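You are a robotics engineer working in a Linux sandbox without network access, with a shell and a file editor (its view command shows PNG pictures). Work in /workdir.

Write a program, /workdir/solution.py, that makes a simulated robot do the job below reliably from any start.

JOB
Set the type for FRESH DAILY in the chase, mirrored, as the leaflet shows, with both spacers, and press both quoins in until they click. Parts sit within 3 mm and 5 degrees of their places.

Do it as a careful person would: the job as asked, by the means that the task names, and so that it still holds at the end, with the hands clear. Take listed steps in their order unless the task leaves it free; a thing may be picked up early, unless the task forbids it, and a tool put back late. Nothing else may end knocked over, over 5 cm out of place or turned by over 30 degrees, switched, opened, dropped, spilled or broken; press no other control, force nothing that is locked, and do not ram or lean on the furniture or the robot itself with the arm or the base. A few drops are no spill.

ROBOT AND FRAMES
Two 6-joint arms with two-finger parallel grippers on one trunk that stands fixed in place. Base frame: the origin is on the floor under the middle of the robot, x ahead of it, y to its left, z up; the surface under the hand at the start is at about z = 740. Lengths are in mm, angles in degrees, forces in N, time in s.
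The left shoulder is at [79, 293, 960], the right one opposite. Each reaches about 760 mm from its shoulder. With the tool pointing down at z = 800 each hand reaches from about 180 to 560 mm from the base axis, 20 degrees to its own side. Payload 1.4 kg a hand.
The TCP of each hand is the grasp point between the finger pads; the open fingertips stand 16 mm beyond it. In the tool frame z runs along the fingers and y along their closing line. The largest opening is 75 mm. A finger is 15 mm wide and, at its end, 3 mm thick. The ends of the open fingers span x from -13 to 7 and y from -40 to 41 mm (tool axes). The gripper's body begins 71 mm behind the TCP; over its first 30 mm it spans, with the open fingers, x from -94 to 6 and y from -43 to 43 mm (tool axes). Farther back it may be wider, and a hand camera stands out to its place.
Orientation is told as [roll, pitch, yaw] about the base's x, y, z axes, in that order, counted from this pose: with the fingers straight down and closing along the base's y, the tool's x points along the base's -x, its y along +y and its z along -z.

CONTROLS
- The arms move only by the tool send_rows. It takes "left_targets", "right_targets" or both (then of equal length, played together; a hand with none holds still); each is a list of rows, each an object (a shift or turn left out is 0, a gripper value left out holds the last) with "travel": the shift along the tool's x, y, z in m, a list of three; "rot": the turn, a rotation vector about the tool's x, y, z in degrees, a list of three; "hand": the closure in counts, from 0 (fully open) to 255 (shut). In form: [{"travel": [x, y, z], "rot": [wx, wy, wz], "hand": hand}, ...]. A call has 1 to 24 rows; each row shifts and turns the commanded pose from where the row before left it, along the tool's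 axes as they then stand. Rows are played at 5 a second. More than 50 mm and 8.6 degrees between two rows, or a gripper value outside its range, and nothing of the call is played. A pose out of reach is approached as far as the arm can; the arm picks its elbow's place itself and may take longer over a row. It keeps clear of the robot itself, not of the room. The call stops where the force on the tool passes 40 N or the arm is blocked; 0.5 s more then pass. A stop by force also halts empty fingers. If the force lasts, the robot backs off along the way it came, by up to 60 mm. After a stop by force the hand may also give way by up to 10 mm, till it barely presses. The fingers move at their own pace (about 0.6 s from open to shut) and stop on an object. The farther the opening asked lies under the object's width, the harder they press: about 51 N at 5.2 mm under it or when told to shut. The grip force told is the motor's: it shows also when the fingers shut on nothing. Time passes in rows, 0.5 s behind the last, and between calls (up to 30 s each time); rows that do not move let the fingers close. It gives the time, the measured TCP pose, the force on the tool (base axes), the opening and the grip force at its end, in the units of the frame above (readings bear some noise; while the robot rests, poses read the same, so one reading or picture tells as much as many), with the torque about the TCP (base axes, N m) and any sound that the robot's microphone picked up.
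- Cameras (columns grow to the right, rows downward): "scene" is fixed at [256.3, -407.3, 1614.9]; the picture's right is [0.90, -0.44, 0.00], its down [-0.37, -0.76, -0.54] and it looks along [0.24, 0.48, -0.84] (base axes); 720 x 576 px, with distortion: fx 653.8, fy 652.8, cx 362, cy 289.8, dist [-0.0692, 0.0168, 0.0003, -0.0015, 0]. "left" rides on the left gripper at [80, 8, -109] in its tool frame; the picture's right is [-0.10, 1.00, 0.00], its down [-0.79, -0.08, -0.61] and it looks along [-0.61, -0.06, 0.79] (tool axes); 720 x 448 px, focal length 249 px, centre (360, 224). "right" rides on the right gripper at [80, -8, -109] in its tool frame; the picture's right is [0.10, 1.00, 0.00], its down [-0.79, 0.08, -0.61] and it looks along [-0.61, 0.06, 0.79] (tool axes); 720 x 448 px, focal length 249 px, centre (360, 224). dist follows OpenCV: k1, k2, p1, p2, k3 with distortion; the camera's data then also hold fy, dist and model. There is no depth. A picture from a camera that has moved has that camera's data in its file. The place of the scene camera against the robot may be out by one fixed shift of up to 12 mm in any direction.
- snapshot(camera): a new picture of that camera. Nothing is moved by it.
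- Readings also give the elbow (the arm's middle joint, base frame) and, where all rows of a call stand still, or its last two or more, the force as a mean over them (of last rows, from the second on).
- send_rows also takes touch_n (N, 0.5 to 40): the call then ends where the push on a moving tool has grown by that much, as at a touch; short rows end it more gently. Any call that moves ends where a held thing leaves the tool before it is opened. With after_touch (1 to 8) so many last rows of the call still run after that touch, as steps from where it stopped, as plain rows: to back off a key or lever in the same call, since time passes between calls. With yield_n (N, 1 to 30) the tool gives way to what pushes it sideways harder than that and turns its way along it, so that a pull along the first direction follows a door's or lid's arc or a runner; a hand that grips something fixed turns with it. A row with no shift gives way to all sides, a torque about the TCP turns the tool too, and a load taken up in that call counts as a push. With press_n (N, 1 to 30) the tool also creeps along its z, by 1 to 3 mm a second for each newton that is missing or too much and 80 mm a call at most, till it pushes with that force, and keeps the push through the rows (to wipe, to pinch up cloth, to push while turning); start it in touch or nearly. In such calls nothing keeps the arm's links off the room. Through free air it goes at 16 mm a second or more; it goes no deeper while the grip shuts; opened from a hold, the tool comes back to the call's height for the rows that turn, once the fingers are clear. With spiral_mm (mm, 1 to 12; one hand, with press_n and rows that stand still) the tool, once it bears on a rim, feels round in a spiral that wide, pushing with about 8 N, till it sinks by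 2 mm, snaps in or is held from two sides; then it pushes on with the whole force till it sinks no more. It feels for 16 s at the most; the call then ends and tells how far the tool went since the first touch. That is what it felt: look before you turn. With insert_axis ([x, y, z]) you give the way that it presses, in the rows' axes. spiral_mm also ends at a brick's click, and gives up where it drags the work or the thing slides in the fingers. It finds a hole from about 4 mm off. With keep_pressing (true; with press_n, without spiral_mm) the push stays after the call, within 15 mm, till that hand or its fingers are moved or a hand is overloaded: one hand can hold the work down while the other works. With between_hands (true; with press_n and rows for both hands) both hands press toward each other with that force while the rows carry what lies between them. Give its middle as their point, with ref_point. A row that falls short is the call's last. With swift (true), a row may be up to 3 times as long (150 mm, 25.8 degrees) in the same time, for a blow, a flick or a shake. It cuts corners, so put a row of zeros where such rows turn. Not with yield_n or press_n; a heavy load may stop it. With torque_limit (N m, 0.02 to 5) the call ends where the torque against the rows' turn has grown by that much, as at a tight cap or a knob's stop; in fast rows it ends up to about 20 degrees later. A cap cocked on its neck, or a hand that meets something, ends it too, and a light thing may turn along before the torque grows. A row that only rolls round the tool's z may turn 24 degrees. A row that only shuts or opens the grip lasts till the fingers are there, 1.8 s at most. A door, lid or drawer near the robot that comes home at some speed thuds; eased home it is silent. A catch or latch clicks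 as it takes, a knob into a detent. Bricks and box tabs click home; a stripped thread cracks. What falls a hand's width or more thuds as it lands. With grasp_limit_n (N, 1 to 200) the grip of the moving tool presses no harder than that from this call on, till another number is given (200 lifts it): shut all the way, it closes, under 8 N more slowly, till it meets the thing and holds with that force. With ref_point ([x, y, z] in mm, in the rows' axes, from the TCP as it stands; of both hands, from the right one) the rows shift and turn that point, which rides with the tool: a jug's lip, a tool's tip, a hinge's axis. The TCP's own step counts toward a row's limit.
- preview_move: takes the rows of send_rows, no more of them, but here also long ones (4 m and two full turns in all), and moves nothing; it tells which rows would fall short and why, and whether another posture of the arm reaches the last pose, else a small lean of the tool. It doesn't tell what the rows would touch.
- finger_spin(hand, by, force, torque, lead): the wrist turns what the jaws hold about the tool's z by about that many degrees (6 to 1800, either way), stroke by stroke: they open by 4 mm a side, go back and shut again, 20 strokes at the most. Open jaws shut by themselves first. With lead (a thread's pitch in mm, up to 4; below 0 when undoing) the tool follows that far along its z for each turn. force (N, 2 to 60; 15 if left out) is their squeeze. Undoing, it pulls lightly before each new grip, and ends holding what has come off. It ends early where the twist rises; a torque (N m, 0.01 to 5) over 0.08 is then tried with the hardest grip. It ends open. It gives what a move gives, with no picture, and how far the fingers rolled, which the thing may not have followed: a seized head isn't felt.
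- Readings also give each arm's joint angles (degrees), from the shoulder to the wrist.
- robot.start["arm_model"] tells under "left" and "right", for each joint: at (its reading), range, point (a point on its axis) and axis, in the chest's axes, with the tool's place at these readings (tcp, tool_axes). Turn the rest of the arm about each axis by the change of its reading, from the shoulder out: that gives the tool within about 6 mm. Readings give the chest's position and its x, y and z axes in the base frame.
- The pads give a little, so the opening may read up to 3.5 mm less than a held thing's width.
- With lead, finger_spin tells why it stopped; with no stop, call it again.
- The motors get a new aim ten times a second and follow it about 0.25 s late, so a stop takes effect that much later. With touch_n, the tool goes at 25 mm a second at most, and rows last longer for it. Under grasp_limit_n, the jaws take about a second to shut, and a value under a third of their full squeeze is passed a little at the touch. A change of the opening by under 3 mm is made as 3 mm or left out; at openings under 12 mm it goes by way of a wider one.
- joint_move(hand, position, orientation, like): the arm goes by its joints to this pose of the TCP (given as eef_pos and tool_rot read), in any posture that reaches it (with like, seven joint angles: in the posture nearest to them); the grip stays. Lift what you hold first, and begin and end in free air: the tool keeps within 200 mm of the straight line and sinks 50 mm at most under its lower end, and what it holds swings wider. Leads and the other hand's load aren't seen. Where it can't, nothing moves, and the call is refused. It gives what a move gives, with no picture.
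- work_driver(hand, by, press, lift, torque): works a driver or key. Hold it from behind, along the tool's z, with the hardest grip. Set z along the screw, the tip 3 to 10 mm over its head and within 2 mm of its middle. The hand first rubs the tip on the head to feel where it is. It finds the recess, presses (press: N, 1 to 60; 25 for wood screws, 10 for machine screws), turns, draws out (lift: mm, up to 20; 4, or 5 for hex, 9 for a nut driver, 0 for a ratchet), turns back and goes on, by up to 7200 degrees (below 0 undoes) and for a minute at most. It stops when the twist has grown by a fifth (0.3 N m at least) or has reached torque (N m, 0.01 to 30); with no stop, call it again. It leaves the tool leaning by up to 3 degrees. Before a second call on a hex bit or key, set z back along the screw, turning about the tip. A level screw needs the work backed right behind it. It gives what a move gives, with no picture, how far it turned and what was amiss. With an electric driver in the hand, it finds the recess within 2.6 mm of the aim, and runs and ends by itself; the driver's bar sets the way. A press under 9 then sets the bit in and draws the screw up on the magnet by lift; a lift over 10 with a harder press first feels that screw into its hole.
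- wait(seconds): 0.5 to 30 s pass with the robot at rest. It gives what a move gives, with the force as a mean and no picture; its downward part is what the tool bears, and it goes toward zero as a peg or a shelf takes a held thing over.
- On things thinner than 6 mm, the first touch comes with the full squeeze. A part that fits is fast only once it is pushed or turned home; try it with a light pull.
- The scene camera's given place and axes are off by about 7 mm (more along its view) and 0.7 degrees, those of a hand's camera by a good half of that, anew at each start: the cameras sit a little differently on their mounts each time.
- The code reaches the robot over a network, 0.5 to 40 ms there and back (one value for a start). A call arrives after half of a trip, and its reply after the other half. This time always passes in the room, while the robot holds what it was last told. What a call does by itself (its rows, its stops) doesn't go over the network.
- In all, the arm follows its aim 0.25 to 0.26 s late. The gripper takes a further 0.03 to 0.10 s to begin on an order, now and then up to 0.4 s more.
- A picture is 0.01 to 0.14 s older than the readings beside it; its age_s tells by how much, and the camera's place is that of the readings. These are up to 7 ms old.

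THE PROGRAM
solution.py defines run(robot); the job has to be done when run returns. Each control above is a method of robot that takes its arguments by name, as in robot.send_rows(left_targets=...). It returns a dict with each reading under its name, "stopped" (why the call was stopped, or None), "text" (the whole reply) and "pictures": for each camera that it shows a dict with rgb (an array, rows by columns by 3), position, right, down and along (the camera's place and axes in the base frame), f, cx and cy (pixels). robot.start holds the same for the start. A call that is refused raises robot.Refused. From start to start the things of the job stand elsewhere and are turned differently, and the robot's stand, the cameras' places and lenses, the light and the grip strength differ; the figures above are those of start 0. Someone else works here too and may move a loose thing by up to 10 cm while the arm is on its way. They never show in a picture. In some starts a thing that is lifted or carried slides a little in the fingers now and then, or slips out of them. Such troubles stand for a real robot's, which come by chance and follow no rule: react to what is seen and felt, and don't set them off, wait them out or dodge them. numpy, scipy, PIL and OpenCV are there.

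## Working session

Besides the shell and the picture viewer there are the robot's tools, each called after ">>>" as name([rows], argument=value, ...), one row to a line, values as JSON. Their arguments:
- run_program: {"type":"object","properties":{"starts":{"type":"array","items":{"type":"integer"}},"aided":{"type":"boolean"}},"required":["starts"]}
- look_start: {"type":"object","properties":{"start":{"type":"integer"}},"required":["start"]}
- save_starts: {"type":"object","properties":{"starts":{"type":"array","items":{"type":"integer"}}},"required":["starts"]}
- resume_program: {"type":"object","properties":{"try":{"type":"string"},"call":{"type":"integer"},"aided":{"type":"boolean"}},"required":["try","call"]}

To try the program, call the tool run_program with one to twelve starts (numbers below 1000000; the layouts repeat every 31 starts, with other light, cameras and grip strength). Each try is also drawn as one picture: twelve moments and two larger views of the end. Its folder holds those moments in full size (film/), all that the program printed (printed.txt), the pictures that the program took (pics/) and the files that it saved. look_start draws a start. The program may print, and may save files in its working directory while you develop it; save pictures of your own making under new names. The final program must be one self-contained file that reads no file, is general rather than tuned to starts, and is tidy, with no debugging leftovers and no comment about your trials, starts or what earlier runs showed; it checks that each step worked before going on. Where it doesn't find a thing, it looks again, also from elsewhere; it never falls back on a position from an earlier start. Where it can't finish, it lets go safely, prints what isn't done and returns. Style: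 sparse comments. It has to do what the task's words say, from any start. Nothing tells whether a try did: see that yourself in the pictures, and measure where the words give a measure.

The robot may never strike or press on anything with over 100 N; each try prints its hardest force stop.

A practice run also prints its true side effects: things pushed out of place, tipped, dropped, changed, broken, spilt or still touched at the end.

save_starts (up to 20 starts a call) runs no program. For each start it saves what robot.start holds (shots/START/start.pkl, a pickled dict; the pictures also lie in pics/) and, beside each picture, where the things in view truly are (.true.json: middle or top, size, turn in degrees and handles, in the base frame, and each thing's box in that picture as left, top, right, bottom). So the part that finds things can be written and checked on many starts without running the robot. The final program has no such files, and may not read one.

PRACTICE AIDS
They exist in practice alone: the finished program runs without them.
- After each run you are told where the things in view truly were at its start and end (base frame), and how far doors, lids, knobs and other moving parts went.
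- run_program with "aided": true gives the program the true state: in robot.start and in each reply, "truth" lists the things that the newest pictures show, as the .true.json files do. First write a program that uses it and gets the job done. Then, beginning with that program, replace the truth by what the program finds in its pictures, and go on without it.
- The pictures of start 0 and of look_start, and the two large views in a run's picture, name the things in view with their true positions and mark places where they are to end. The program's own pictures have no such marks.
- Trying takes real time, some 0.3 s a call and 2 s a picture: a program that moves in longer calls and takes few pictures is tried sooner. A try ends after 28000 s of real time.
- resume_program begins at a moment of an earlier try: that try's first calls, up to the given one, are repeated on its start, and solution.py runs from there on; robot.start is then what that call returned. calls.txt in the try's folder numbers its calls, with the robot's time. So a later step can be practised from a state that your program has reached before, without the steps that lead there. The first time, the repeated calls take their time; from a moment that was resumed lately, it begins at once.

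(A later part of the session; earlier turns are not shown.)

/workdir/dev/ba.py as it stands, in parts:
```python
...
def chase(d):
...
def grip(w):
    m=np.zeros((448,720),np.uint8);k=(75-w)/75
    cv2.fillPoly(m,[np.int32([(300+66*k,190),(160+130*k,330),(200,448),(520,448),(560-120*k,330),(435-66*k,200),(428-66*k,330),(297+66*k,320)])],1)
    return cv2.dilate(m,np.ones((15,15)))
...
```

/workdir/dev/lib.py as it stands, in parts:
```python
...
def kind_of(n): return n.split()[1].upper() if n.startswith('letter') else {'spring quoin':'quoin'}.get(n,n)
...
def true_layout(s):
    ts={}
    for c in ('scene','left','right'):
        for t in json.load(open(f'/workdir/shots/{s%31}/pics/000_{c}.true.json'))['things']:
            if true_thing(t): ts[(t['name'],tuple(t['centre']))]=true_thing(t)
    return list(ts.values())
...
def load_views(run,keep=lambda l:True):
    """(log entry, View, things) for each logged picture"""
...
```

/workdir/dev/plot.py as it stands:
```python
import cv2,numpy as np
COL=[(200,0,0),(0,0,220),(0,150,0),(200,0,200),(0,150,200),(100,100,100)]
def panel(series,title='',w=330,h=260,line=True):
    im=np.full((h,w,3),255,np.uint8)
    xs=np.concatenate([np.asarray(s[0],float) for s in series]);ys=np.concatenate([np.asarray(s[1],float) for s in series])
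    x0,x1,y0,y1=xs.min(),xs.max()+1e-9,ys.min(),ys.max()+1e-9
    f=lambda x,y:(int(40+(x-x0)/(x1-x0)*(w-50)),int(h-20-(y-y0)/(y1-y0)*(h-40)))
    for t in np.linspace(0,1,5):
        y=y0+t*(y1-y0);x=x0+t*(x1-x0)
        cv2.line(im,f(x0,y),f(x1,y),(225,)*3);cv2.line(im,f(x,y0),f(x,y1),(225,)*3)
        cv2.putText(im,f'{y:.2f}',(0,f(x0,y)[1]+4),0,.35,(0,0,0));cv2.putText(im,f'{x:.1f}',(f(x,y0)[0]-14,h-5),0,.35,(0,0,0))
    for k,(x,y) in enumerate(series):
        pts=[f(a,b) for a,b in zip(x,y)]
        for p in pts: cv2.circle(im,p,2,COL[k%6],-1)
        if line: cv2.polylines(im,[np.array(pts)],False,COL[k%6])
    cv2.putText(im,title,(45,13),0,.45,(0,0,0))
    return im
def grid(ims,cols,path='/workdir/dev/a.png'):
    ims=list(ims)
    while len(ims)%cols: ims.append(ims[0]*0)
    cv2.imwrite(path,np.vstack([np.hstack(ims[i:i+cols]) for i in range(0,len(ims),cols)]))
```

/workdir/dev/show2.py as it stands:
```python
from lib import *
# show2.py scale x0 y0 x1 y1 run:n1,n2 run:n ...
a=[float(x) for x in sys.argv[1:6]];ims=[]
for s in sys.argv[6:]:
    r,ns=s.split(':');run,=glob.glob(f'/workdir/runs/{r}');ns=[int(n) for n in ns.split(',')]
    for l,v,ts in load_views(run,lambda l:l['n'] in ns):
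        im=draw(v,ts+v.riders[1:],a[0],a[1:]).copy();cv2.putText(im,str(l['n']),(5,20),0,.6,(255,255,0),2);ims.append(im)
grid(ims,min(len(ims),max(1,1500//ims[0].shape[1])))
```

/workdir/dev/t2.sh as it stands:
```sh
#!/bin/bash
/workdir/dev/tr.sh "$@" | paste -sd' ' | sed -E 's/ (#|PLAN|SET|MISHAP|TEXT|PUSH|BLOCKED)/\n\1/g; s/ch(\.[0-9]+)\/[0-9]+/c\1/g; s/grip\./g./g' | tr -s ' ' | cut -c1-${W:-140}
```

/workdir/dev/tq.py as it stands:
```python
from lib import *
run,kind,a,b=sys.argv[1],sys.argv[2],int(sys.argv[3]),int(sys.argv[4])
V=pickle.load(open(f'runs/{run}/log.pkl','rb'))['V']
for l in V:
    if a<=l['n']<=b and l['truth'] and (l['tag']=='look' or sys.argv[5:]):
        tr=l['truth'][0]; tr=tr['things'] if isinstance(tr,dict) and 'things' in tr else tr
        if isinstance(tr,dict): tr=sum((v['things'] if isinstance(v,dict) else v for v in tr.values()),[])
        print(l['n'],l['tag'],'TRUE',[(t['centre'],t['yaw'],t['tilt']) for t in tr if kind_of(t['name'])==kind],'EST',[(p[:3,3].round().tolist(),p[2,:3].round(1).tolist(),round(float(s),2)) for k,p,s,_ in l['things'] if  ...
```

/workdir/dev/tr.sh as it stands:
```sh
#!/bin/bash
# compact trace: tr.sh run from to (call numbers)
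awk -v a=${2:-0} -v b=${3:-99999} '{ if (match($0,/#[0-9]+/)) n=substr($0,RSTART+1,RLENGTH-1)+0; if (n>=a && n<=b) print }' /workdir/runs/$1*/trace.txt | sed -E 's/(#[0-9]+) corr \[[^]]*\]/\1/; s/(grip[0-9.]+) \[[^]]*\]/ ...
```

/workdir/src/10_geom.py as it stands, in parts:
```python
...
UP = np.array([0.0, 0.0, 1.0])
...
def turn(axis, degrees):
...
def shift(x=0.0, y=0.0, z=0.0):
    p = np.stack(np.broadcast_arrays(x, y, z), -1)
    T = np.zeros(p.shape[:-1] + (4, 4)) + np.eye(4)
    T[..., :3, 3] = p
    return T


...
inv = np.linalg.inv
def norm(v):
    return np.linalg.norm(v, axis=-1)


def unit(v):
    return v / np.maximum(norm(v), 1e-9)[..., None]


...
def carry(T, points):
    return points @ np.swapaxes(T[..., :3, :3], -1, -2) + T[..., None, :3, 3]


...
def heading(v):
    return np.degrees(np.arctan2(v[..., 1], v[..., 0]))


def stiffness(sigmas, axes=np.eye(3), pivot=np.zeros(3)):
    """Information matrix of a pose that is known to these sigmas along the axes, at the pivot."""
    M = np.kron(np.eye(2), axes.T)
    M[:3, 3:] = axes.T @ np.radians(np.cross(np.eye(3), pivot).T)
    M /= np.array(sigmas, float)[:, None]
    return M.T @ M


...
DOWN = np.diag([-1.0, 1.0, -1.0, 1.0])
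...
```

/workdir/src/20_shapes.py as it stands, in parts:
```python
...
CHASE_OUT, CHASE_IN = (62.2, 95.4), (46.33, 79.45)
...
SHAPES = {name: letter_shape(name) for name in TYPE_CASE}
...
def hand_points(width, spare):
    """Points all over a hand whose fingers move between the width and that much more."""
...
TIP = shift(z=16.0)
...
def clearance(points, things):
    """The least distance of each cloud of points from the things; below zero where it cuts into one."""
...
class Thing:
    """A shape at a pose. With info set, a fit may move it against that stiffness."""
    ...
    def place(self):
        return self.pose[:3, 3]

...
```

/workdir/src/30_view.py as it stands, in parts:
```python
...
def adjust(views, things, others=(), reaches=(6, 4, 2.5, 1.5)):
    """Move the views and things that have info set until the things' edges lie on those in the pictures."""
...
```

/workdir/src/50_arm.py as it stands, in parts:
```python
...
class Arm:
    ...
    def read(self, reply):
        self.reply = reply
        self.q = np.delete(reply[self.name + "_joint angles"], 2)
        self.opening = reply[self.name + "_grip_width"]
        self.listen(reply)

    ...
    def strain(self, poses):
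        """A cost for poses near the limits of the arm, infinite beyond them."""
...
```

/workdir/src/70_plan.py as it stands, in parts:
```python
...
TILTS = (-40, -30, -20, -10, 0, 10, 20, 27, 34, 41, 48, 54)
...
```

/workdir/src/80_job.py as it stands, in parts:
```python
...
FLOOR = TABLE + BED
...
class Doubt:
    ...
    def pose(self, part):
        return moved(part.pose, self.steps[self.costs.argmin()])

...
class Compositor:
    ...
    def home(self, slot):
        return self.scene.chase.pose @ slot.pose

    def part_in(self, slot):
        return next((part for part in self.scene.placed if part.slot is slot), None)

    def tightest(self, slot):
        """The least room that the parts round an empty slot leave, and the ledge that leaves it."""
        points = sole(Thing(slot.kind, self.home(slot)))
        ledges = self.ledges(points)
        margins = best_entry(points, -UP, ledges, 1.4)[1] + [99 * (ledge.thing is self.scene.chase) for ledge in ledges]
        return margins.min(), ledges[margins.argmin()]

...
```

View /workdir/dev/a.png

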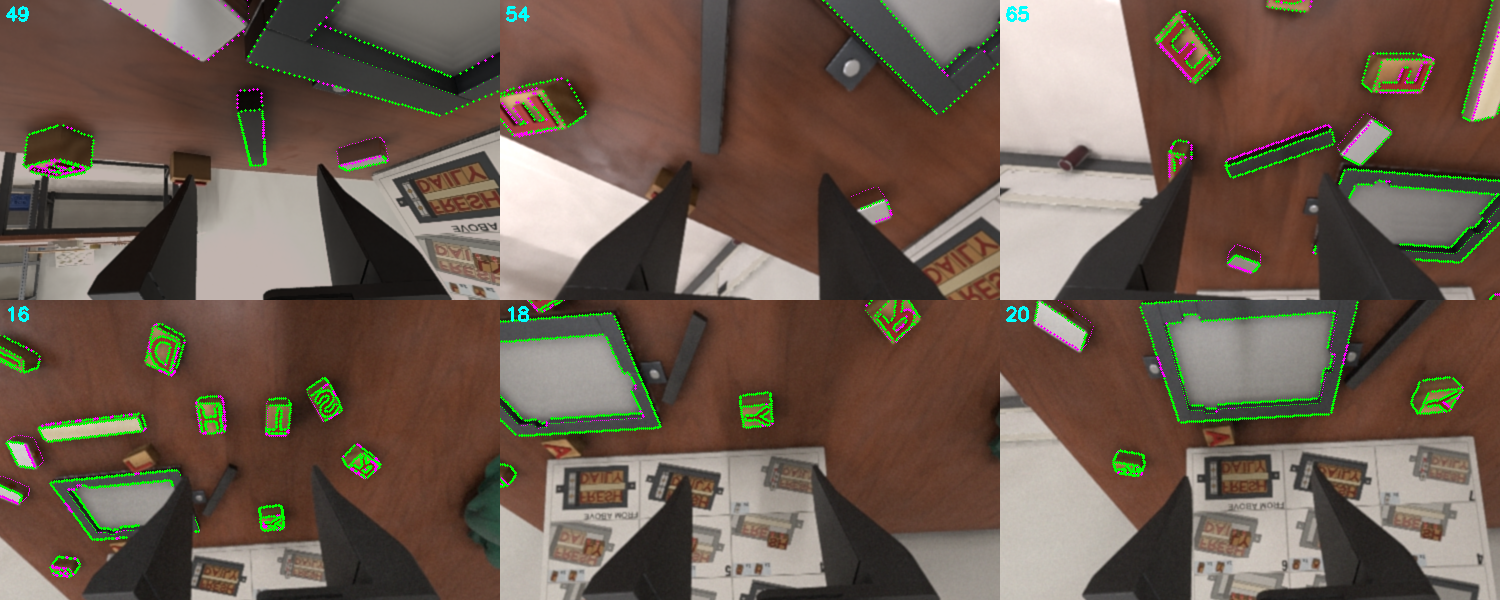

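```bash
cd /workdir && sed -n 40,80p dev/lib.py; W=150 dev/t2.sh 023_start3 126 138; W=150 dev/t2.sh 023_start3 1470 1487 | cut -c1-130;  python3 dev/tq.py 023_start3 quoin 1474 1487 1 | cut -c1-90; W=150 dev/t2.sh 023_start20 1004 1021 | cut -c1-130; python3 dev/tq.py 023_start20 quoin 1008 1021 1 | cut -c1-110
```

```text
        if not keep(l) or l['n'] not in byn: continue
        f=byn[l['n']];p=json.load(open(f[:-4]+'.json'));p['rgb']=cv2.imread(f)[...,::-1].copy()
        v=View(p,l['balance']);v.read=v.pose;v.pose=l['pose'];v.riders=[Thing('hand',l['pose']@inv(l['mount']),hand_shape(l['opening']))]
        if l['held']: v.riders.append(Thing(*l['held']))
        yield l,v,[Thing(k,T) for k,T,*_ in l['things']]

#126 c.75 g.81 at [-.7 19.7 3.8 1.3 -11.5 0] jog [0 .7 0 0 0 0] [-.1 .2 .1 -.2 0 0] 
#128 c.73 g.82 at [-.4 19.8 2.8 1.4 -11.6 0] jog [0 .8 0 0 0 0] [0 0 .2 -.3 0 0] 
#130 c.74 g.82 at [-.2 19.8 1.9 1.4 -11.7 0] jog [0 0 0 -.1 -.1 0] [0 -.3 .4 -.4 0 0] 
#132 c.75 g.82 at [-.2 19.8 2 1.3 -11.9 0] steer miss 1.0 [.2 -.1 1.8 -1.3 0 -.2] 
#138 look left t=152 corr [-.9 -1.6 -.5 -.2 0 -.3] H7 S7 L8 q6 c7 n 13
SET s[-.5 -54 .2]8 l[.9 19.1 1.1]9 STATE 138 
MISHAP in step the fingers cannot get there

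#1471 c.91 g.67 at [20.1 -70.4 4.8 -.7 .8 .5] jog [0 .7 0 0 0 0] [0 .2 .2 0 -.1 0] 
#1473 c.93 g.60 at [19.2 -70.3 2 -.7 1.1 .6] jog [0 0 0 -.8 .4 .5] [0 .1 0 -.7 .2 .5] 
#1475 c.92 g.60 at [21.1 -69.8 1.4 -.3 .7 .1] jog [0 0 0 -.4 .3 0] [0 0 .1 -.4 .2 0] 
#1477 c.93 g.63 at [23 -69.9 2.2 -.4 .3 0] steer miss .1 [.2 0 -.2 .4 -.3 0] 
PUSH [0 0 -16.] read [-6.6 -2.1 20.4] moved [-8.8 -1.8 -7.4 -.3 2 .4] 
PUSH [0 0 -23.] read [.9 .5 24.3] moved [-9.6 -4.3 -12.4 -.8 2.3 .2] 
TEXT 1482 stopped in row 13 (right hand): the arm was blocked; the commanded pose is now the measured one ["right joints allow a t
MISHAP in play stopped in row 13 (right hand): the arm was blocked; the commanded pose is now the measured one 
#1487 look right t=1534 corr [-1 0 -1.6 -.2 .2 0] c8 n 3
SET s[-.4 -53.8 .2]6 l[-.1 18.8 .3]10 F[28.4 -35.4 -.2]7 R[28 -11.3 .4]8 E[28.2 14.1 0]7 S[27.7 38.3 2.6]7 H[28.1 65.3 .1]7 D[-27.
PLAN quoin right w18 tilt 32/3>35/0 from [607.2 -107 807.1] to [613.9 -107 760]
1475 track TRUE [([496.0, -70.0, 749.0], 2.0, 90), ([609.0, -98.0, 763.0], 90.0, 0)] EST [
1477 track TRUE [([496.0, -70.0, 749.0], 2.0, 90), ([610.0, -98.0, 763.0], 90.0, 0)] EST [
1487 look TRUE [([496.0, -70.0, 749.0], 2.0, 90), ([604.0, -98.0, 808.0], 90.0, 1)] EST [(

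#1007 c.93 g.45 at [-22.2 -69.6 6.6 -.4 0 .1] jog [0 .4 0 0 0 .3] [0 .6 -.1 0 0 .4] 
#1009 c.93 g.60 at [-24 -69.9 1.2 -.4 .5 -.4] steer miss .8 [.8 .1 .8 .5 -.5 .4] 
PUSH [0 0 -16.] read [-5.6 -1.2 18.4] moved [-5.7 -.6 -5.2 -.3 1.2 .3] 
PUSH [0 0 -23.] read [-5.2 -2.7 25.4] moved [-10.1 -3.5 -10.5 -.7 2.3 .2] 
PUSH [0 0 -29.] read [-.2 0 30.9] moved [-10.3 -2.6 -10 -.7 2.3 .3] 
TEXT 1016 stopped in row 15 (right hand): the arm was blocked; the commanded pose is now the measured one ["right joints allow a t
MISHAP in play stopped in row 15 (right hand): the arm was blocked; the commanded pose is now the measured one 
#1021 look right t=1088 corr [-.5 2 -1 .1 -.1 .3] c10 n 2 REFIT E .71/78 [27.9 15.2 0] [27.6 14.5 0]
SET s[-.4 -53.1 -.1]7 l[-.1 19.9 .2]10 F[27.9 -34.2 .1]7 R[27.6 -10.1 1]7 E[27.6 14.5 0]7 S[27.8 38.7 2.3]7 H[27.4 64.9 -.2]7 D[-2
PLAN ASIDE quoin right w18 tilt 25/1>26/0 from [547.3 -91.5 810.9] to [450 -130 752.]
1009 track TRUE [([563.0, -98.0, 762.0], 89.0, 2), ([613.0, -98.0, 760.0], -90.0, 0)] EST [([597.0, -87.0, 760
1021 look TRUE [([561.0, -99.0, 812.0], 89.0, 0), ([613.0, -98.0, 760.0], -90.0, 0)] EST [([597.0, -87.0, 760.
```

```bash
cd /workdir && grep -A60 "STATE 1442" runs/023_start3/trace.txt | grep "grip" | sed -E 's/corr.*grip/ grip/' | cut -c1-90 | head -5; grep -A60 "STATE 974" runs/023_start20/trace.txt | grep "grip" | sed -E 's/corr.*grip/ grip/' | cut -c1-90 | head -5; python3 dev/show2.py 2.4 210 60 520 260 023_start3:1452,1459,1477 023_start20:1009
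```

```text
 grip0.56 [-0.2 -0.1  0.2] at [ 22.8 -66.8  47.    0.4  -0.3   0.4] F [0. 1. 3.]
    #1457  grip0.60 [0. 0. 0.] at [ 20.6 -69.8  11.3  -0.4   0.5  -0. ] F [-6. -2.  2.]
    #1459  grip0.62 [0.  0.  0.1] at [ 21.  -70.5  11.4  -0.6   0.5  -0.2] F [10.  4. -3.]
    #1461  grip0.61 [0.  0.  0.1] at [ 22.2 -70.   15.5  -0.4   0.2  -0.2] F [10.  4. -3.]
    #1463  grip0.57 [0. 0. 0.] at [ 23.4 -69.6  16.   -0.3  -0.   -0.2] F [-0. -1. -1.]
 grip0.54 [-0.1 -0.1  0.1] at [-23.2 -71.1  47.5   0.   -0.3  -0.2] F [-0. -2.  3.]
    #989  grip0.60 [-0.  -0.  -0.1] at [-21.5 -70.2  18.3  -0.2  -0.1  -0.3] F [0. 0. 3.]
    #991  grip0.56 [-0.1 -0.  -0.2] at [-22.  -69.5  18.2  -0.2  -0.1   0.8] F [-3. -1. -1
    #993  grip0.52 [-0.1 -0.  -0.1] at [-23.3 -69.3  17.9  -0.1   0.    0.1] F [-3. -2. -1
    #995  grip0.40 [-0.1 -0.1  0.2] at [-24.5 -70.2   4.6  -0.5   1.1   0.1] F [-8. -4.  2
```

View /workdir/dev/a.png

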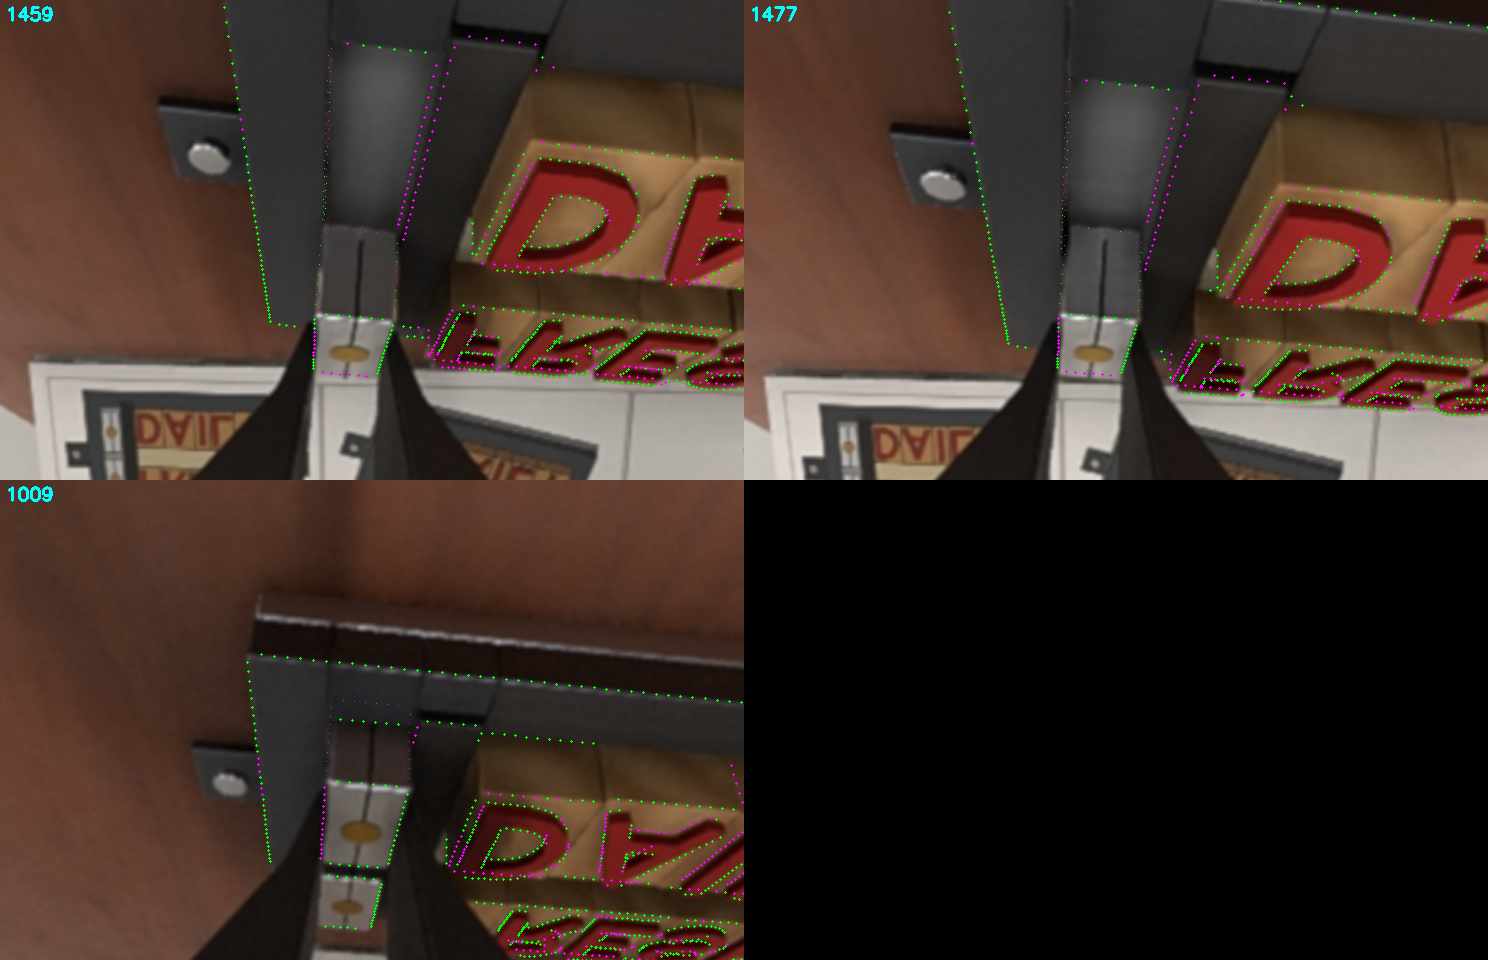

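```bash
cd /workdir && cat >> dev/lib.py <<'E'
def truth_of(l):
    if not l['truth']: return []
    tr=l['truth'][0]; tr=tr['things'] if isinstance(tr,dict) and 'things' in tr else tr
    return sum((v['things'] if isinstance(v,dict) else v for v in tr.values()),[]) if isinstance(tr,dict) else tr
def true_chase(s):
    L=true_layout(s); return ([t.place+[195.3,170,-14] for t in L if t.kind=='P']+[t.place+[120.3,-235,-14] for t in L if t.kind=='T'])[0]
def load_state(run,n):
    class U(pickle.Unpickler):
        def persistent_load(s,i): return None if i=='robot' else SHAPES[i[1:]] if i[0]=='S' else globals()[i[1:]]
    return U(open(f'/workdir/runs/{run}/{n if isinstance(n,str) else "state%d"%n}.pkl','rb')).load()
E
cat > dev/qstat.py <<'E'
from lib import *
import re
for run in sorted(sum((glob.glob('runs/%s_start*'%a) for a in sys.argv[1:]),[])):
    V={l['n']:l for l in pickle.load(open(run+'/log.pkl','rb'))['V']};c=true_chase(int(run.split('start')[1]))
    txt=open(run+'/trace.txt').read()
    for m in re.finditer(r'#(\d+) corr[^\n]*grip[^\n]*\n((?:(?!\s*#)[^\n]*\n)*)',txt):
        l=V[int(m[1])]
        if l['held'][0]=='quoin' and ('PUSH' in m[2] or 'snap' in m[2]):
            C=l['things'][0][1];e=(inv(C)@l['held'][1])[:3,3]-[0,0,20];ray=unit(e+[0,0,20]-(inv(C)@l['pose'])[:3,3])
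            t=min((np.array(t['centre'])-c-[0,0,20] for t in truth_of(l) if 'quoin' in t['name']),key=lambda p:norm(p-e))
            h=[23.2*np.sign(e[0]),-69.9,0]
            print(run[5:],m[1],'w%d'%l['opening'],'est',(e-h).round(1),'true',(t-h).round(1),'ray',ray.round(1),'snap'*('snap' in m[2]),m[2].count('PUSH'))
E
python3 dev/qstat.py 021 022 023
```

```text
021_start0 1179 w37 est [-0.3 -0.3  1. ] true [-0.5 -0.1  3. ] ray [ 0.1 -0.2 -1. ] snap 2
021_start0 1274 w37 est [0.5 0.2 2.6] true [-0.1 -0.1  3. ] ray [-0.1  0.7 -0.7] snap 2
021_start21 733 w37 est [-0.1 -0.5  2.4] true [-0.5 -0.1  2. ] ray [-0.   0.5 -0.8] snap 1
021_start21 823 w16 est [-0.1 -0.2  3.9] true [-1.1 -0.1  5. ] ray [ 0.5  0.  -0.9] snap 2
021_start25 1360 w16 est [-0.5 -0.   3. ] true [-1.5 -0.1  4. ] ray [ 0.6  0.  -0.8] snap 2
021_start25 1635 w16 est [0.8 0.8 3.1] true [-0.1  0.9  3. ] ray [ 0.6  0.  -0.8] snap 2
022_start0 864 w37 est [ 0.4 -0.5  2.1] true [0.5 0.9 4. ] ray [ 0.  -0.4 -0.9] snap 2
022_start0 980 w16 est [-0.6 -0.2 -0.2] true [-2.1 -0.1  0. ] ray [ 0.6  0.1 -0.8] snap 1
022_start18 707 w36 est [-0.5  0.6  1.8] true [-0.5 -0.1  2. ] ray [-0.1  0.8 -0.6] snap 2
022_start18 808 w16 est [1.1 0.2 0.7] true [-0.1 -0.1  2. ] ray [ 0.5  0.1 -0.8] snap 2
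022_start29 945 w16 est [-2.1 -0.6 -1.7] true [-5.5 -0.1  0. ] ray [ 0.8  0.  -0.7]  4
022_start29 984 w16 est [ 0.3 -0.   1.3] true [-0.5 -0.1  1. ] ray [ 0.8  0.  -0.6] snap 2
022_start29 1021 w16 est [-0.8 -0.1  0.2] true [-2.1 -0.1  0. ] ray [ 0.6  0.  -0.8] snap 1
023_start11 926 w37 est [0.5 0.  1.6] true [0.5 0.9 5. ] ray [ 0.  -0.3 -1. ] snap 4
023_start11 1000 w16 est [-0.5  0.1  0.1] true [-2.1  0.9  0. ] ray [ 0.6  0.  -0.8] snap 1
023_start20 849 w16 est [-0.2 -0.5  1.6] true [-0.5 -0.1  2. ] ray [ 0.9  0.1 -0.5] snap 2
023_start20 1009 w16 est [-0.8 -0.   1.2] true [-4.1 -0.1  2. ] ray [ 0.8  0.  -0.6]  3
023_start20 1070 w16 est [0.2 0.4 3.3] true [-2.1  0.9  4. ] ray [ 0.8  0.  -0.6]  3
023_start20 1107 w16 est [ 1.1 -0.3  2.2] true [-1.1 -0.1  3. ] ray [ 0.8  0.  -0.6] snap 1
023_start26 963 w16 est [ 0.7 -0.4  1.5] true [-0.5 -0.1  2. ] ray [ 0.8  0.1 -0.6] snap 2
023_start26 1071 w16 est [-0.3 -0.1  4.4] true [-4.1 -0.1  6. ] ray [ 0.8  0.  -0.6]  4
023_start26 1118 w16 est [0.7 0.6 3.7] true [-1.1  0.9  5. ] ray [ 0.7  0.  -0.7]  4
023_start26 1167 w16 est [0.4 0.3 3.6] true [-1.1  0.9  4. ] ray [ 0.8  0.  -0.7] snap 2
023_start3 1477 w16 est [-0.2  0.   2.2] true [-3.5 -0.1  3. ] ray [ 0.9  0.  -0.4]  2
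023_start3 1505 w16 est [-0.2 -0.1  4.2] true [-2.5 -0.1  6. ] ray [ 0.9  0.  -0.4]  2
023_start3 1577 w16 est [-0.2 -0.4  1.5] true [-1.5 -0.1  2. ] ray [ 0.9  0.  -0.4] snap 2
023_start3 1655 w16 est [-0.8 -0.1  3.5] true [-4.1 -0.1  5. ] ray [ 0.8  0.  -0.5]  3
023_start3 1679 w16 est [-0.8 -0.1  3.2] true [-3.1 -0.1  5. ] ray [ 0.8  0.  -0.6] snap 2
```

```bash
cd /workdir && cat > dev/t.py <<'E'
from lib import *
import re
for run in sorted(glob.glob('runs/02[23]_start*')):
    txt=open(run+'/trace.txt').read();sn=[int(a) for a in re.findall(r'TEXT (\d+).*snap',txt)]
    if len(sn)<2: continue
    L=list(load_views(run,lambda l:l['n']>sn[0]+3 and l['nforme']>=14))
    views=[]
    for l,v,ts in L:
        if norm(v.place-ts[13].place)<200 and ts[13].kind=='quoin' and l['things'][0][2]>.7:
            v.pose=inv(ts[0].pose)@v.pose;views.append(v);F=[Thing(t.kind,inv(ts[0].pose)@t.pose) for t in ts[:14]]
    keep=[]
    for v in views:
        if all(norm(v.place-w.place)>25 for w in keep): keep.append(v)
    q=F[13];s=np.sign(q.place[0]);out=[]
    for v in keep:
        q.pose=shift(23.1*s,-70,20);q.info=stiffness([2,2,.01,.01,.01,2]);adjust([v],[q],F[:13],(4,2.5,1.5))
        if q.support>.5 and q.seen>15: out.append('%s>%s'%(unit(q.place-v.place)[:2].round(1),(q.place[:2]-[23.1*s,-70]).round(1)))
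    q.info=stiffness([2,2,2,.01,.01,2]);adjust(keep,[q],F[:13],(4,2.5,1.5))
    print(run[5:],q.place,' '.join(out))
E
python3 dev/t.py
```

```text
022_start0 [ 23.55 -70.22  20.04] 
022_start18 [ 22.73 -70.49  20.92] [-0.1  0.6]>[-0.5  0.4] [0.4 0.1]>[-0.1 -0.5] [0.5 0.1]>[ 0.  -0.5]
022_start29 [ 23.97 -70.08  19.49] [0.6 0. ]>[ 0.2 -0. ] [0.7 0. ]>[ 0.6 -0.3]
023_start11 [ 23.52 -70.63  20.29] [0.4 0.8]>[ 1.5 -0.1]
023_start20 [ 23.06 -70.14  20.12] [0.8 0.1]>[ 0.3 -0. ] [ 0.7 -0. ]>[ 0.1 -0.2] [ 0.8 -0. ]>[ 0.7 -0.2] [0.5 0.8]>[0.1 0. ] [0.5 0.8]>[0.2 0.4] [0.6 0.6]>[-0.  0.]
023_start26 [ 22.36 -70.57  20.44] [0.7 0.1]>[-0.4 -0.6] [0.8 0. ]>[ 0.1 -0.3]
023_start3 [ 23.84 -70.11  19.75] [0.8 0. ]>[ 0.3 -0.1] [0.9 0. ]>[ 1.  -0.1]
```

```bash
cd /workdir && cat > dev/bias.py <<'E'
from lib import *
rows=[]
for run in sorted(sum((glob.glob('runs/%s_start*'%a) for a in sys.argv[1:]),[])):
    V=pickle.load(open(run+'/log.pkl','rb'))['V'];c=true_chase(int(run.split('start')[1]))
    for key,g in itertools.groupby(V,lambda l:l['held'] and l['held'][0]):
        if not key: continue
        d=[]
        for l in g:
            C=l['things'][0][1];e=(inv(C)@l['held'][1])[:3,3]
            if l['tag']=='look' or (abs(e[:2])>CHASE_IN).any(): continue
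            ts=[np.array(t['centre'])-c for t in truth_of(l) if kind_of(t['name'])==key]
            if not ts: continue
            t=min(ts,key=lambda p:norm(p-e));ray=unit(e-(inv(C)@l['pose'])[:3,3]);h=unit(ray*[1,1,0])
            d.append([(t-e)@ray,(t-e)@h,(t-e)[2],(t-e)@np.cross(UP,h),-ray[2]])
        if len(d)>2: rows.append((key if len(key)>1 else 'letter',run[5:],l['arm'],*np.mean(d,0),len(d)))
for k in ('letter','quoin','long spacer','short spacer'):
  for lo,hi in ((0,.45),(.45,.65),(.65,.85),(.85,1)):
    a=np.array([r[3:] for r in rows if r[0]==k and lo<r[7]<=hi])
    if len(a): print(k,lo,len(a),'ray,h,z,side mean',a[:,:4].mean(0).round(1),'sd',a[:,:4].std(0).round(1),'pics',a[:,5].mean().round())
for key in sorted({r[1:3] for r in rows}): print(key,np.array([r[3] for r in rows if r[1:3]==key and r[0]=='letter']).round(1))
E
python3 dev/bias.py 022 023; W=125 dev/t2.sh 023_start3 192 250
```

```text
letter 0 25 ray,h,z,side mean [0.2 0.3 0.4 0. ] sd [1.5 1.5 0.9 2.7] pics 20.0
letter 0.45 28 ray,h,z,side mean [-0.3 -0.2  0.2 -0.1] sd [0.8 0.7 0.6 0.3] pics 11.0
letter 0.65 8 ray,h,z,side mean [-0.1  0.   0.2 -0. ] sd [0.5 0.4 0.4 0.2] pics 10.0
letter 0.85 12 ray,h,z,side mean [-0.1  0.2  0.1 -0.1] sd [0.8 0.6 0.8 0.4] pics 10.0
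quoin 0 2 ray,h,z,side mean [-1.8 -1.8  0.6  0. ] sd [1.  0.8 0.6 0.1] pics 12.0
quoin 0.45 8 ray,h,z,side mean [-2.1 -2.2  0.5  0.2] sd [0.8 0.8 0.7 0.2] pics 12.0
quoin 0.65 7 ray,h,z,side mean [-1.5 -1.5  0.6  0.4] sd [1.  0.9 0.7 0.3] pics 8.0
quoin 0.85 2 ray,h,z,side mean [-2.4 -0.9  2.1 -0. ] sd [0.7 0.3 0.9 0. ] pics 10.0
long spacer 0.65 2 ray,h,z,side mean [-0.4  0.   0.6  0.3] sd [0.1 0.3 0.2 0.1] pics 6.0
long spacer 0.85 6 ray,h,z,side mean [-0.9  0.2  1.  -0.5] sd [1.2 0.7 1.1 0.5] pics 24.0
short spacer 0.45 7 ray,h,z,side mean [ 0.3  0.4  0.  -0.2] sd [0.5 0.3 0.4 0.1] pics 11.0
short spacer 0.65 1 ray,h,z,side mean [ 0.5  0.3 -0.4 -0.1] sd [0. 0. 0. 0.] pics 19.0
('022_start0', 'left') [ 3.2  1.   0.9 -0.4]
('022_start0', 'right') [ 0.6 -0.7  0.6 -1.1 -0.4 -2. ]
('022_start18', 'left') [-0.8  0.4 -0.4 -0.7 -0.4  0.4]
('022_start18', 'right') [-0.9  0.4 -0.   0.8]
('022_start29', 'right') [-1.3 -0.5 -1.7  1.   0.1 -0.8 -1.4  0.5  0.7 -1.3]
('022_start3', 'right') []
('023_start11', 'left') [ 0.3 -0.8 -0.4 -0.9 -0.   0.3  0.   0.1]
('023_start11', 'right') [0.5 0.3 1.1]
('023_start20', 'left') [ 1.3  0.4 -0.3  1.  -0.3]
('023_start20', 'right') [-0.8 -0.  -1.3 -0.3  1.7]
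('023_start26', 'left') [ 0.6 -0.  -2.1]
('023_start26', 'right') [-1.  -0.1 -0.   0.1 -1.4 -1.7  1.1]
('023_start3', 'left') [-1.   2.2  3.3 -0.1 -0.5 -1.5  0.7  0. ]
('023_start3', 'right') [-3.1  2.1 -0.4  0.2]

#193 look right t=219 corr [-1.9 .8 -.3 -.1 -.2 .8] c9 n 12 g.60 at [24.2 -34.9 41.4 0 .1 .9] 
#195 c.78 g.60 at [26.7 -34.2 20.9 .3 -.2 0] steer miss .8 [1.4 -.9 -2.9 -.3 .2 0] jog [0 .6 0 -1.5 0 -.1] [.1 1 -.1 -.8 0 -.
#197 c.82 g.63 at [27.3 -34.1 12.2 .1 -.1 .2] jog [0 .2 0 -.6 0 1.1] [.1 -.2 .3 -.8 0 1.3] 
#199 c.81 g.57 at [29.7 -31.9 13.7 1.3 -.6 -.8] jog [0 0 0 0 0 -.6] [-.1 0 0 0 -.1 -.5] 
#201 c.81 g.57 at [29.6 -32.2 13.8 1.1 -.6 -.5] jog [0 .8 0 0 0 0] [0 .1 .1 0 .1 0] 
#203 c.81 g.59 at [29.5 -32.3 13.6 1 -.7 -.5] jog [0 .8 0 0 0 0] [.1 .3 -.2 0 0 0] 
#205 c.81 g.54 at [29.2 -32.4 11.8 .9 -.4 -.6] jog [0 0 0 0 -.1 0] [0 -.1 0 0 -.1 0] 
#207 c.80 g.54 at [29.2 -32.3 11.7 1 -.1 -.5] jog [0 .7 0 0 0 0] [.1 .1 0 0 .1 0] 
#209 c.81 g.55 at [29.2 -32.3 11.6 .9 .3 -.5] jog [0 .8 0 0 0 0] [-.1 .1 0 -.2 0 0] 
#211 c.83 g.62 at [30 -32 11.2 1 .4 -.6] 
BLOCKED [1.6 0 -.6 .1 .2 0] 2 jog [0 -.3 0 0 0 0] [0 -.1 .1 -.2 0 0] jog [0 -.3 0 0 0 0] [0 -.3 .1 0 0 0] 
#214 c.81 g.57 at [30.5 -31.7 13.3 1.1 -.2 -.6] jog [0 -.2 0 .9 -.4 -.5] [0 0 -.1 .6 -.4 -.5] 
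#216 c.81 g.55 at [28.2 -31.7 12.2 .8 .3 0] jog [0 0 0 .3 0 0] [0 0 0 .1 0 .1] 
#218 c.81 g.59 at [27.8 -31.8 12 .8 .3 0] jog [0 .7 0 0 0 0] [0 .1 0 0 0 -.1] 
#220 c.81 g.56 at [27.8 -31.8 12 .8 .3 0] jog [0 .8 0 0 0 0] [.1 0 0 0 .1 0] 
#222 c.82 g.56 at [27.9 -31.8 12 .8 .2 0] 
BLOCKED [-2.6 -.1 1.1 .2 .3 .2] 7 jog [0 -.3 0 0 0 0] [0 0 -.2 0 -.1 .1] jog [0 -.3 0 0 0 0] [0 .1 -.9 .2 0 0] jog [0 -.3 0 0
#228 c.77 g.56 at [40.2 -25.7 30.7 1.7 -1.3 .1] jog [0 1 0 1.6 .8 0] [-.1 1.3 -.1 1.4 .8 -.1] 
#230 c.79 g.58 at [33.3 -31.2 17.2 .4 .1 -.3] jog [0 1.2 0 0 0 0] [0 .8 -.2 0 0 0] 
#232 c.78 g.60 at [31.5 -32.5 10.2 0 1.1 -.4] jog [0 0 0 0 0 .7] [.1 0 -.2 0 0 .6] 
#234 c.79 g.57 at [32 -31.7 10.6 .4 .7 -.8] jog [0 .7 0 0 0 0] [0 .1 0 .1 0 0] 
#236 c.78 g.60 at [32 -31.8 10.1 .4 1.1 -.8] jog [0 .8 0 0 0 0] [-.1 .2 -.4 0 0 0] 
#238 c.78 g.56 at [32.7 -31.4 10 .5 1 -.8] 
BLOCKED [-1.4 -.1 .7 .2 .3 .1] 9 jog [0 -.3 0 0 0 0] [-.1 0 -.1 0 0 0] jog [0 -.3 0 0 0 0] [0 0 -.5 0 0 0] jog [0 -.3 0 0 0 0
#244 c.86 g.59 at [46.4 -24.7 37.5 1.8 -1.7 -.7] jog [0 1.1 0 3.4 0 0] [.1 1.4 .1 3.5 0 0] 
#246 c.82 g.60 at [29.3 -33 15 -.3 2.3 -.8] jog [0 0 0 -.7 0 -.3] [0 -.1 .1 -.8 0 -.3] 
#248 c.81 g.58 at [31.5 -32.1 16.2 -.3 1.7 -.5] jog [0 0 0 0 0 -.1] [0 0 0 0 0 -.1] 
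#250 c.80 g.60 at [31.7 -31.9 16.4 -.2 1.6 -.5] jog [0 0 0 0 0 -.4] [0 0 0 0 0 -.6]
```

```bash
cd /workdir && cat > dev/t.py <<'E'
from lib import *
for run,n in (('023_start3',138),('023_start3',887)):
    c=load_state(run,n);scene=c.scene;slot=next(s for s in c.slots if not c.part_in(s))
    room,ledge=c.tightest(slot);middle,sides=c.home(slot)[:,3],ledge.sides
    face=sides[np.argmax(sides@middle)];spot=middle[:3]-(face@middle-9)*face[:3];spot=np.r_[spot[:2],FLOOR+5]
    print(slot.kind,room,ledge.thing.kind,face,carry(inv(scene.chase.pose),spot[None]),[a.errors for a in c.arms])
    yaws, tilts = np.array(list(itertools.product(range(0, 360, 15), TILTS))).T
    tips = shift(*spot) @ turn("z", yaws + heading(scene.chase.pose[:3, 0])) @ turn("y", -tilts) @ DOWN
    points = carry(tips @ inv(TIP), hand_points(0, 0))
    gap = np.min([clearance(points + way, scene.things + scene.walls) for way in (0, -5*face[:3])], 0)
    for arm in c.arms:
        st=arm.strain(tips@inv(TIP));ok=np.flatnonzero(np.isfinite(st));ok=ok[np.argsort(-gap[ok])][:6]
        print([(int(yaws[i]),int(tilts[i]),round(float(gap[i]),1),round(float(st[i]),1)) for i in ok])
E
python3 dev/t.py
```

```text
F -0.40071685335681195 long spacer [   1.      0.      0.   -602.02] [[ 19.97 -35.24  13.  ]] [array([ 0.04,  0.68, -0.1 ,  0.93, -1.13,  1.64,  9.27, -0.38,  3.21]), array([ -0.63,   0.97,  -1.15,  -2.43,  -0.18,  -0.79, -15.73,  -5.66,   4.62])]
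[(285, 54, -4.1, 12.3), (315, 41, -4.9, 13.7), (300, 48, -5.3, 3.0), (0, 48, -5.3, 12.3), (315, 48, -5.3, 0.5), (300, 54, -5.4, 0.6)]
[(75, 48, -2.6, 8.1), (60, 34, -3.8, 18.5), (60, 41, -4.0, 1.5), (60, 48, -4.0, 0.7), (60, 54, -4.0, 0.8), (0, 34, -4.6, 5.5)]
H -2.7654971302434035 S [  0.1    1.    -0.   -88.31] [[28.46 75.37 13.  ]] [array([ 0.11,  0.64,  0.05,  1.16, -1.05,  1.58, 10.22,  1.  ,  1.67]), array([ -0.68,   0.87,  -0.82,  -3.01,  -0.5 ,  -1.19, -16.95,  -6.1 ,   5.43])]
[(345, 34, -2.0, 1.0), (345, 41, -2.0, 0.2), (345, 48, -2.4, 0.2), (330, 34, -2.9, 0.8), (0, 41, -2.9, 0.5), (0, 48, -3.0, 0.5)]
[(0, 54, -3.2, 9.5), (15, 48, -5.6, 9.0), (15, 54, -7.0, 0.7), (30, 48, -8.3, 2.6), (30, 54, -8.6, 0.1), (45, 54, -9.9, 0.4)]
```

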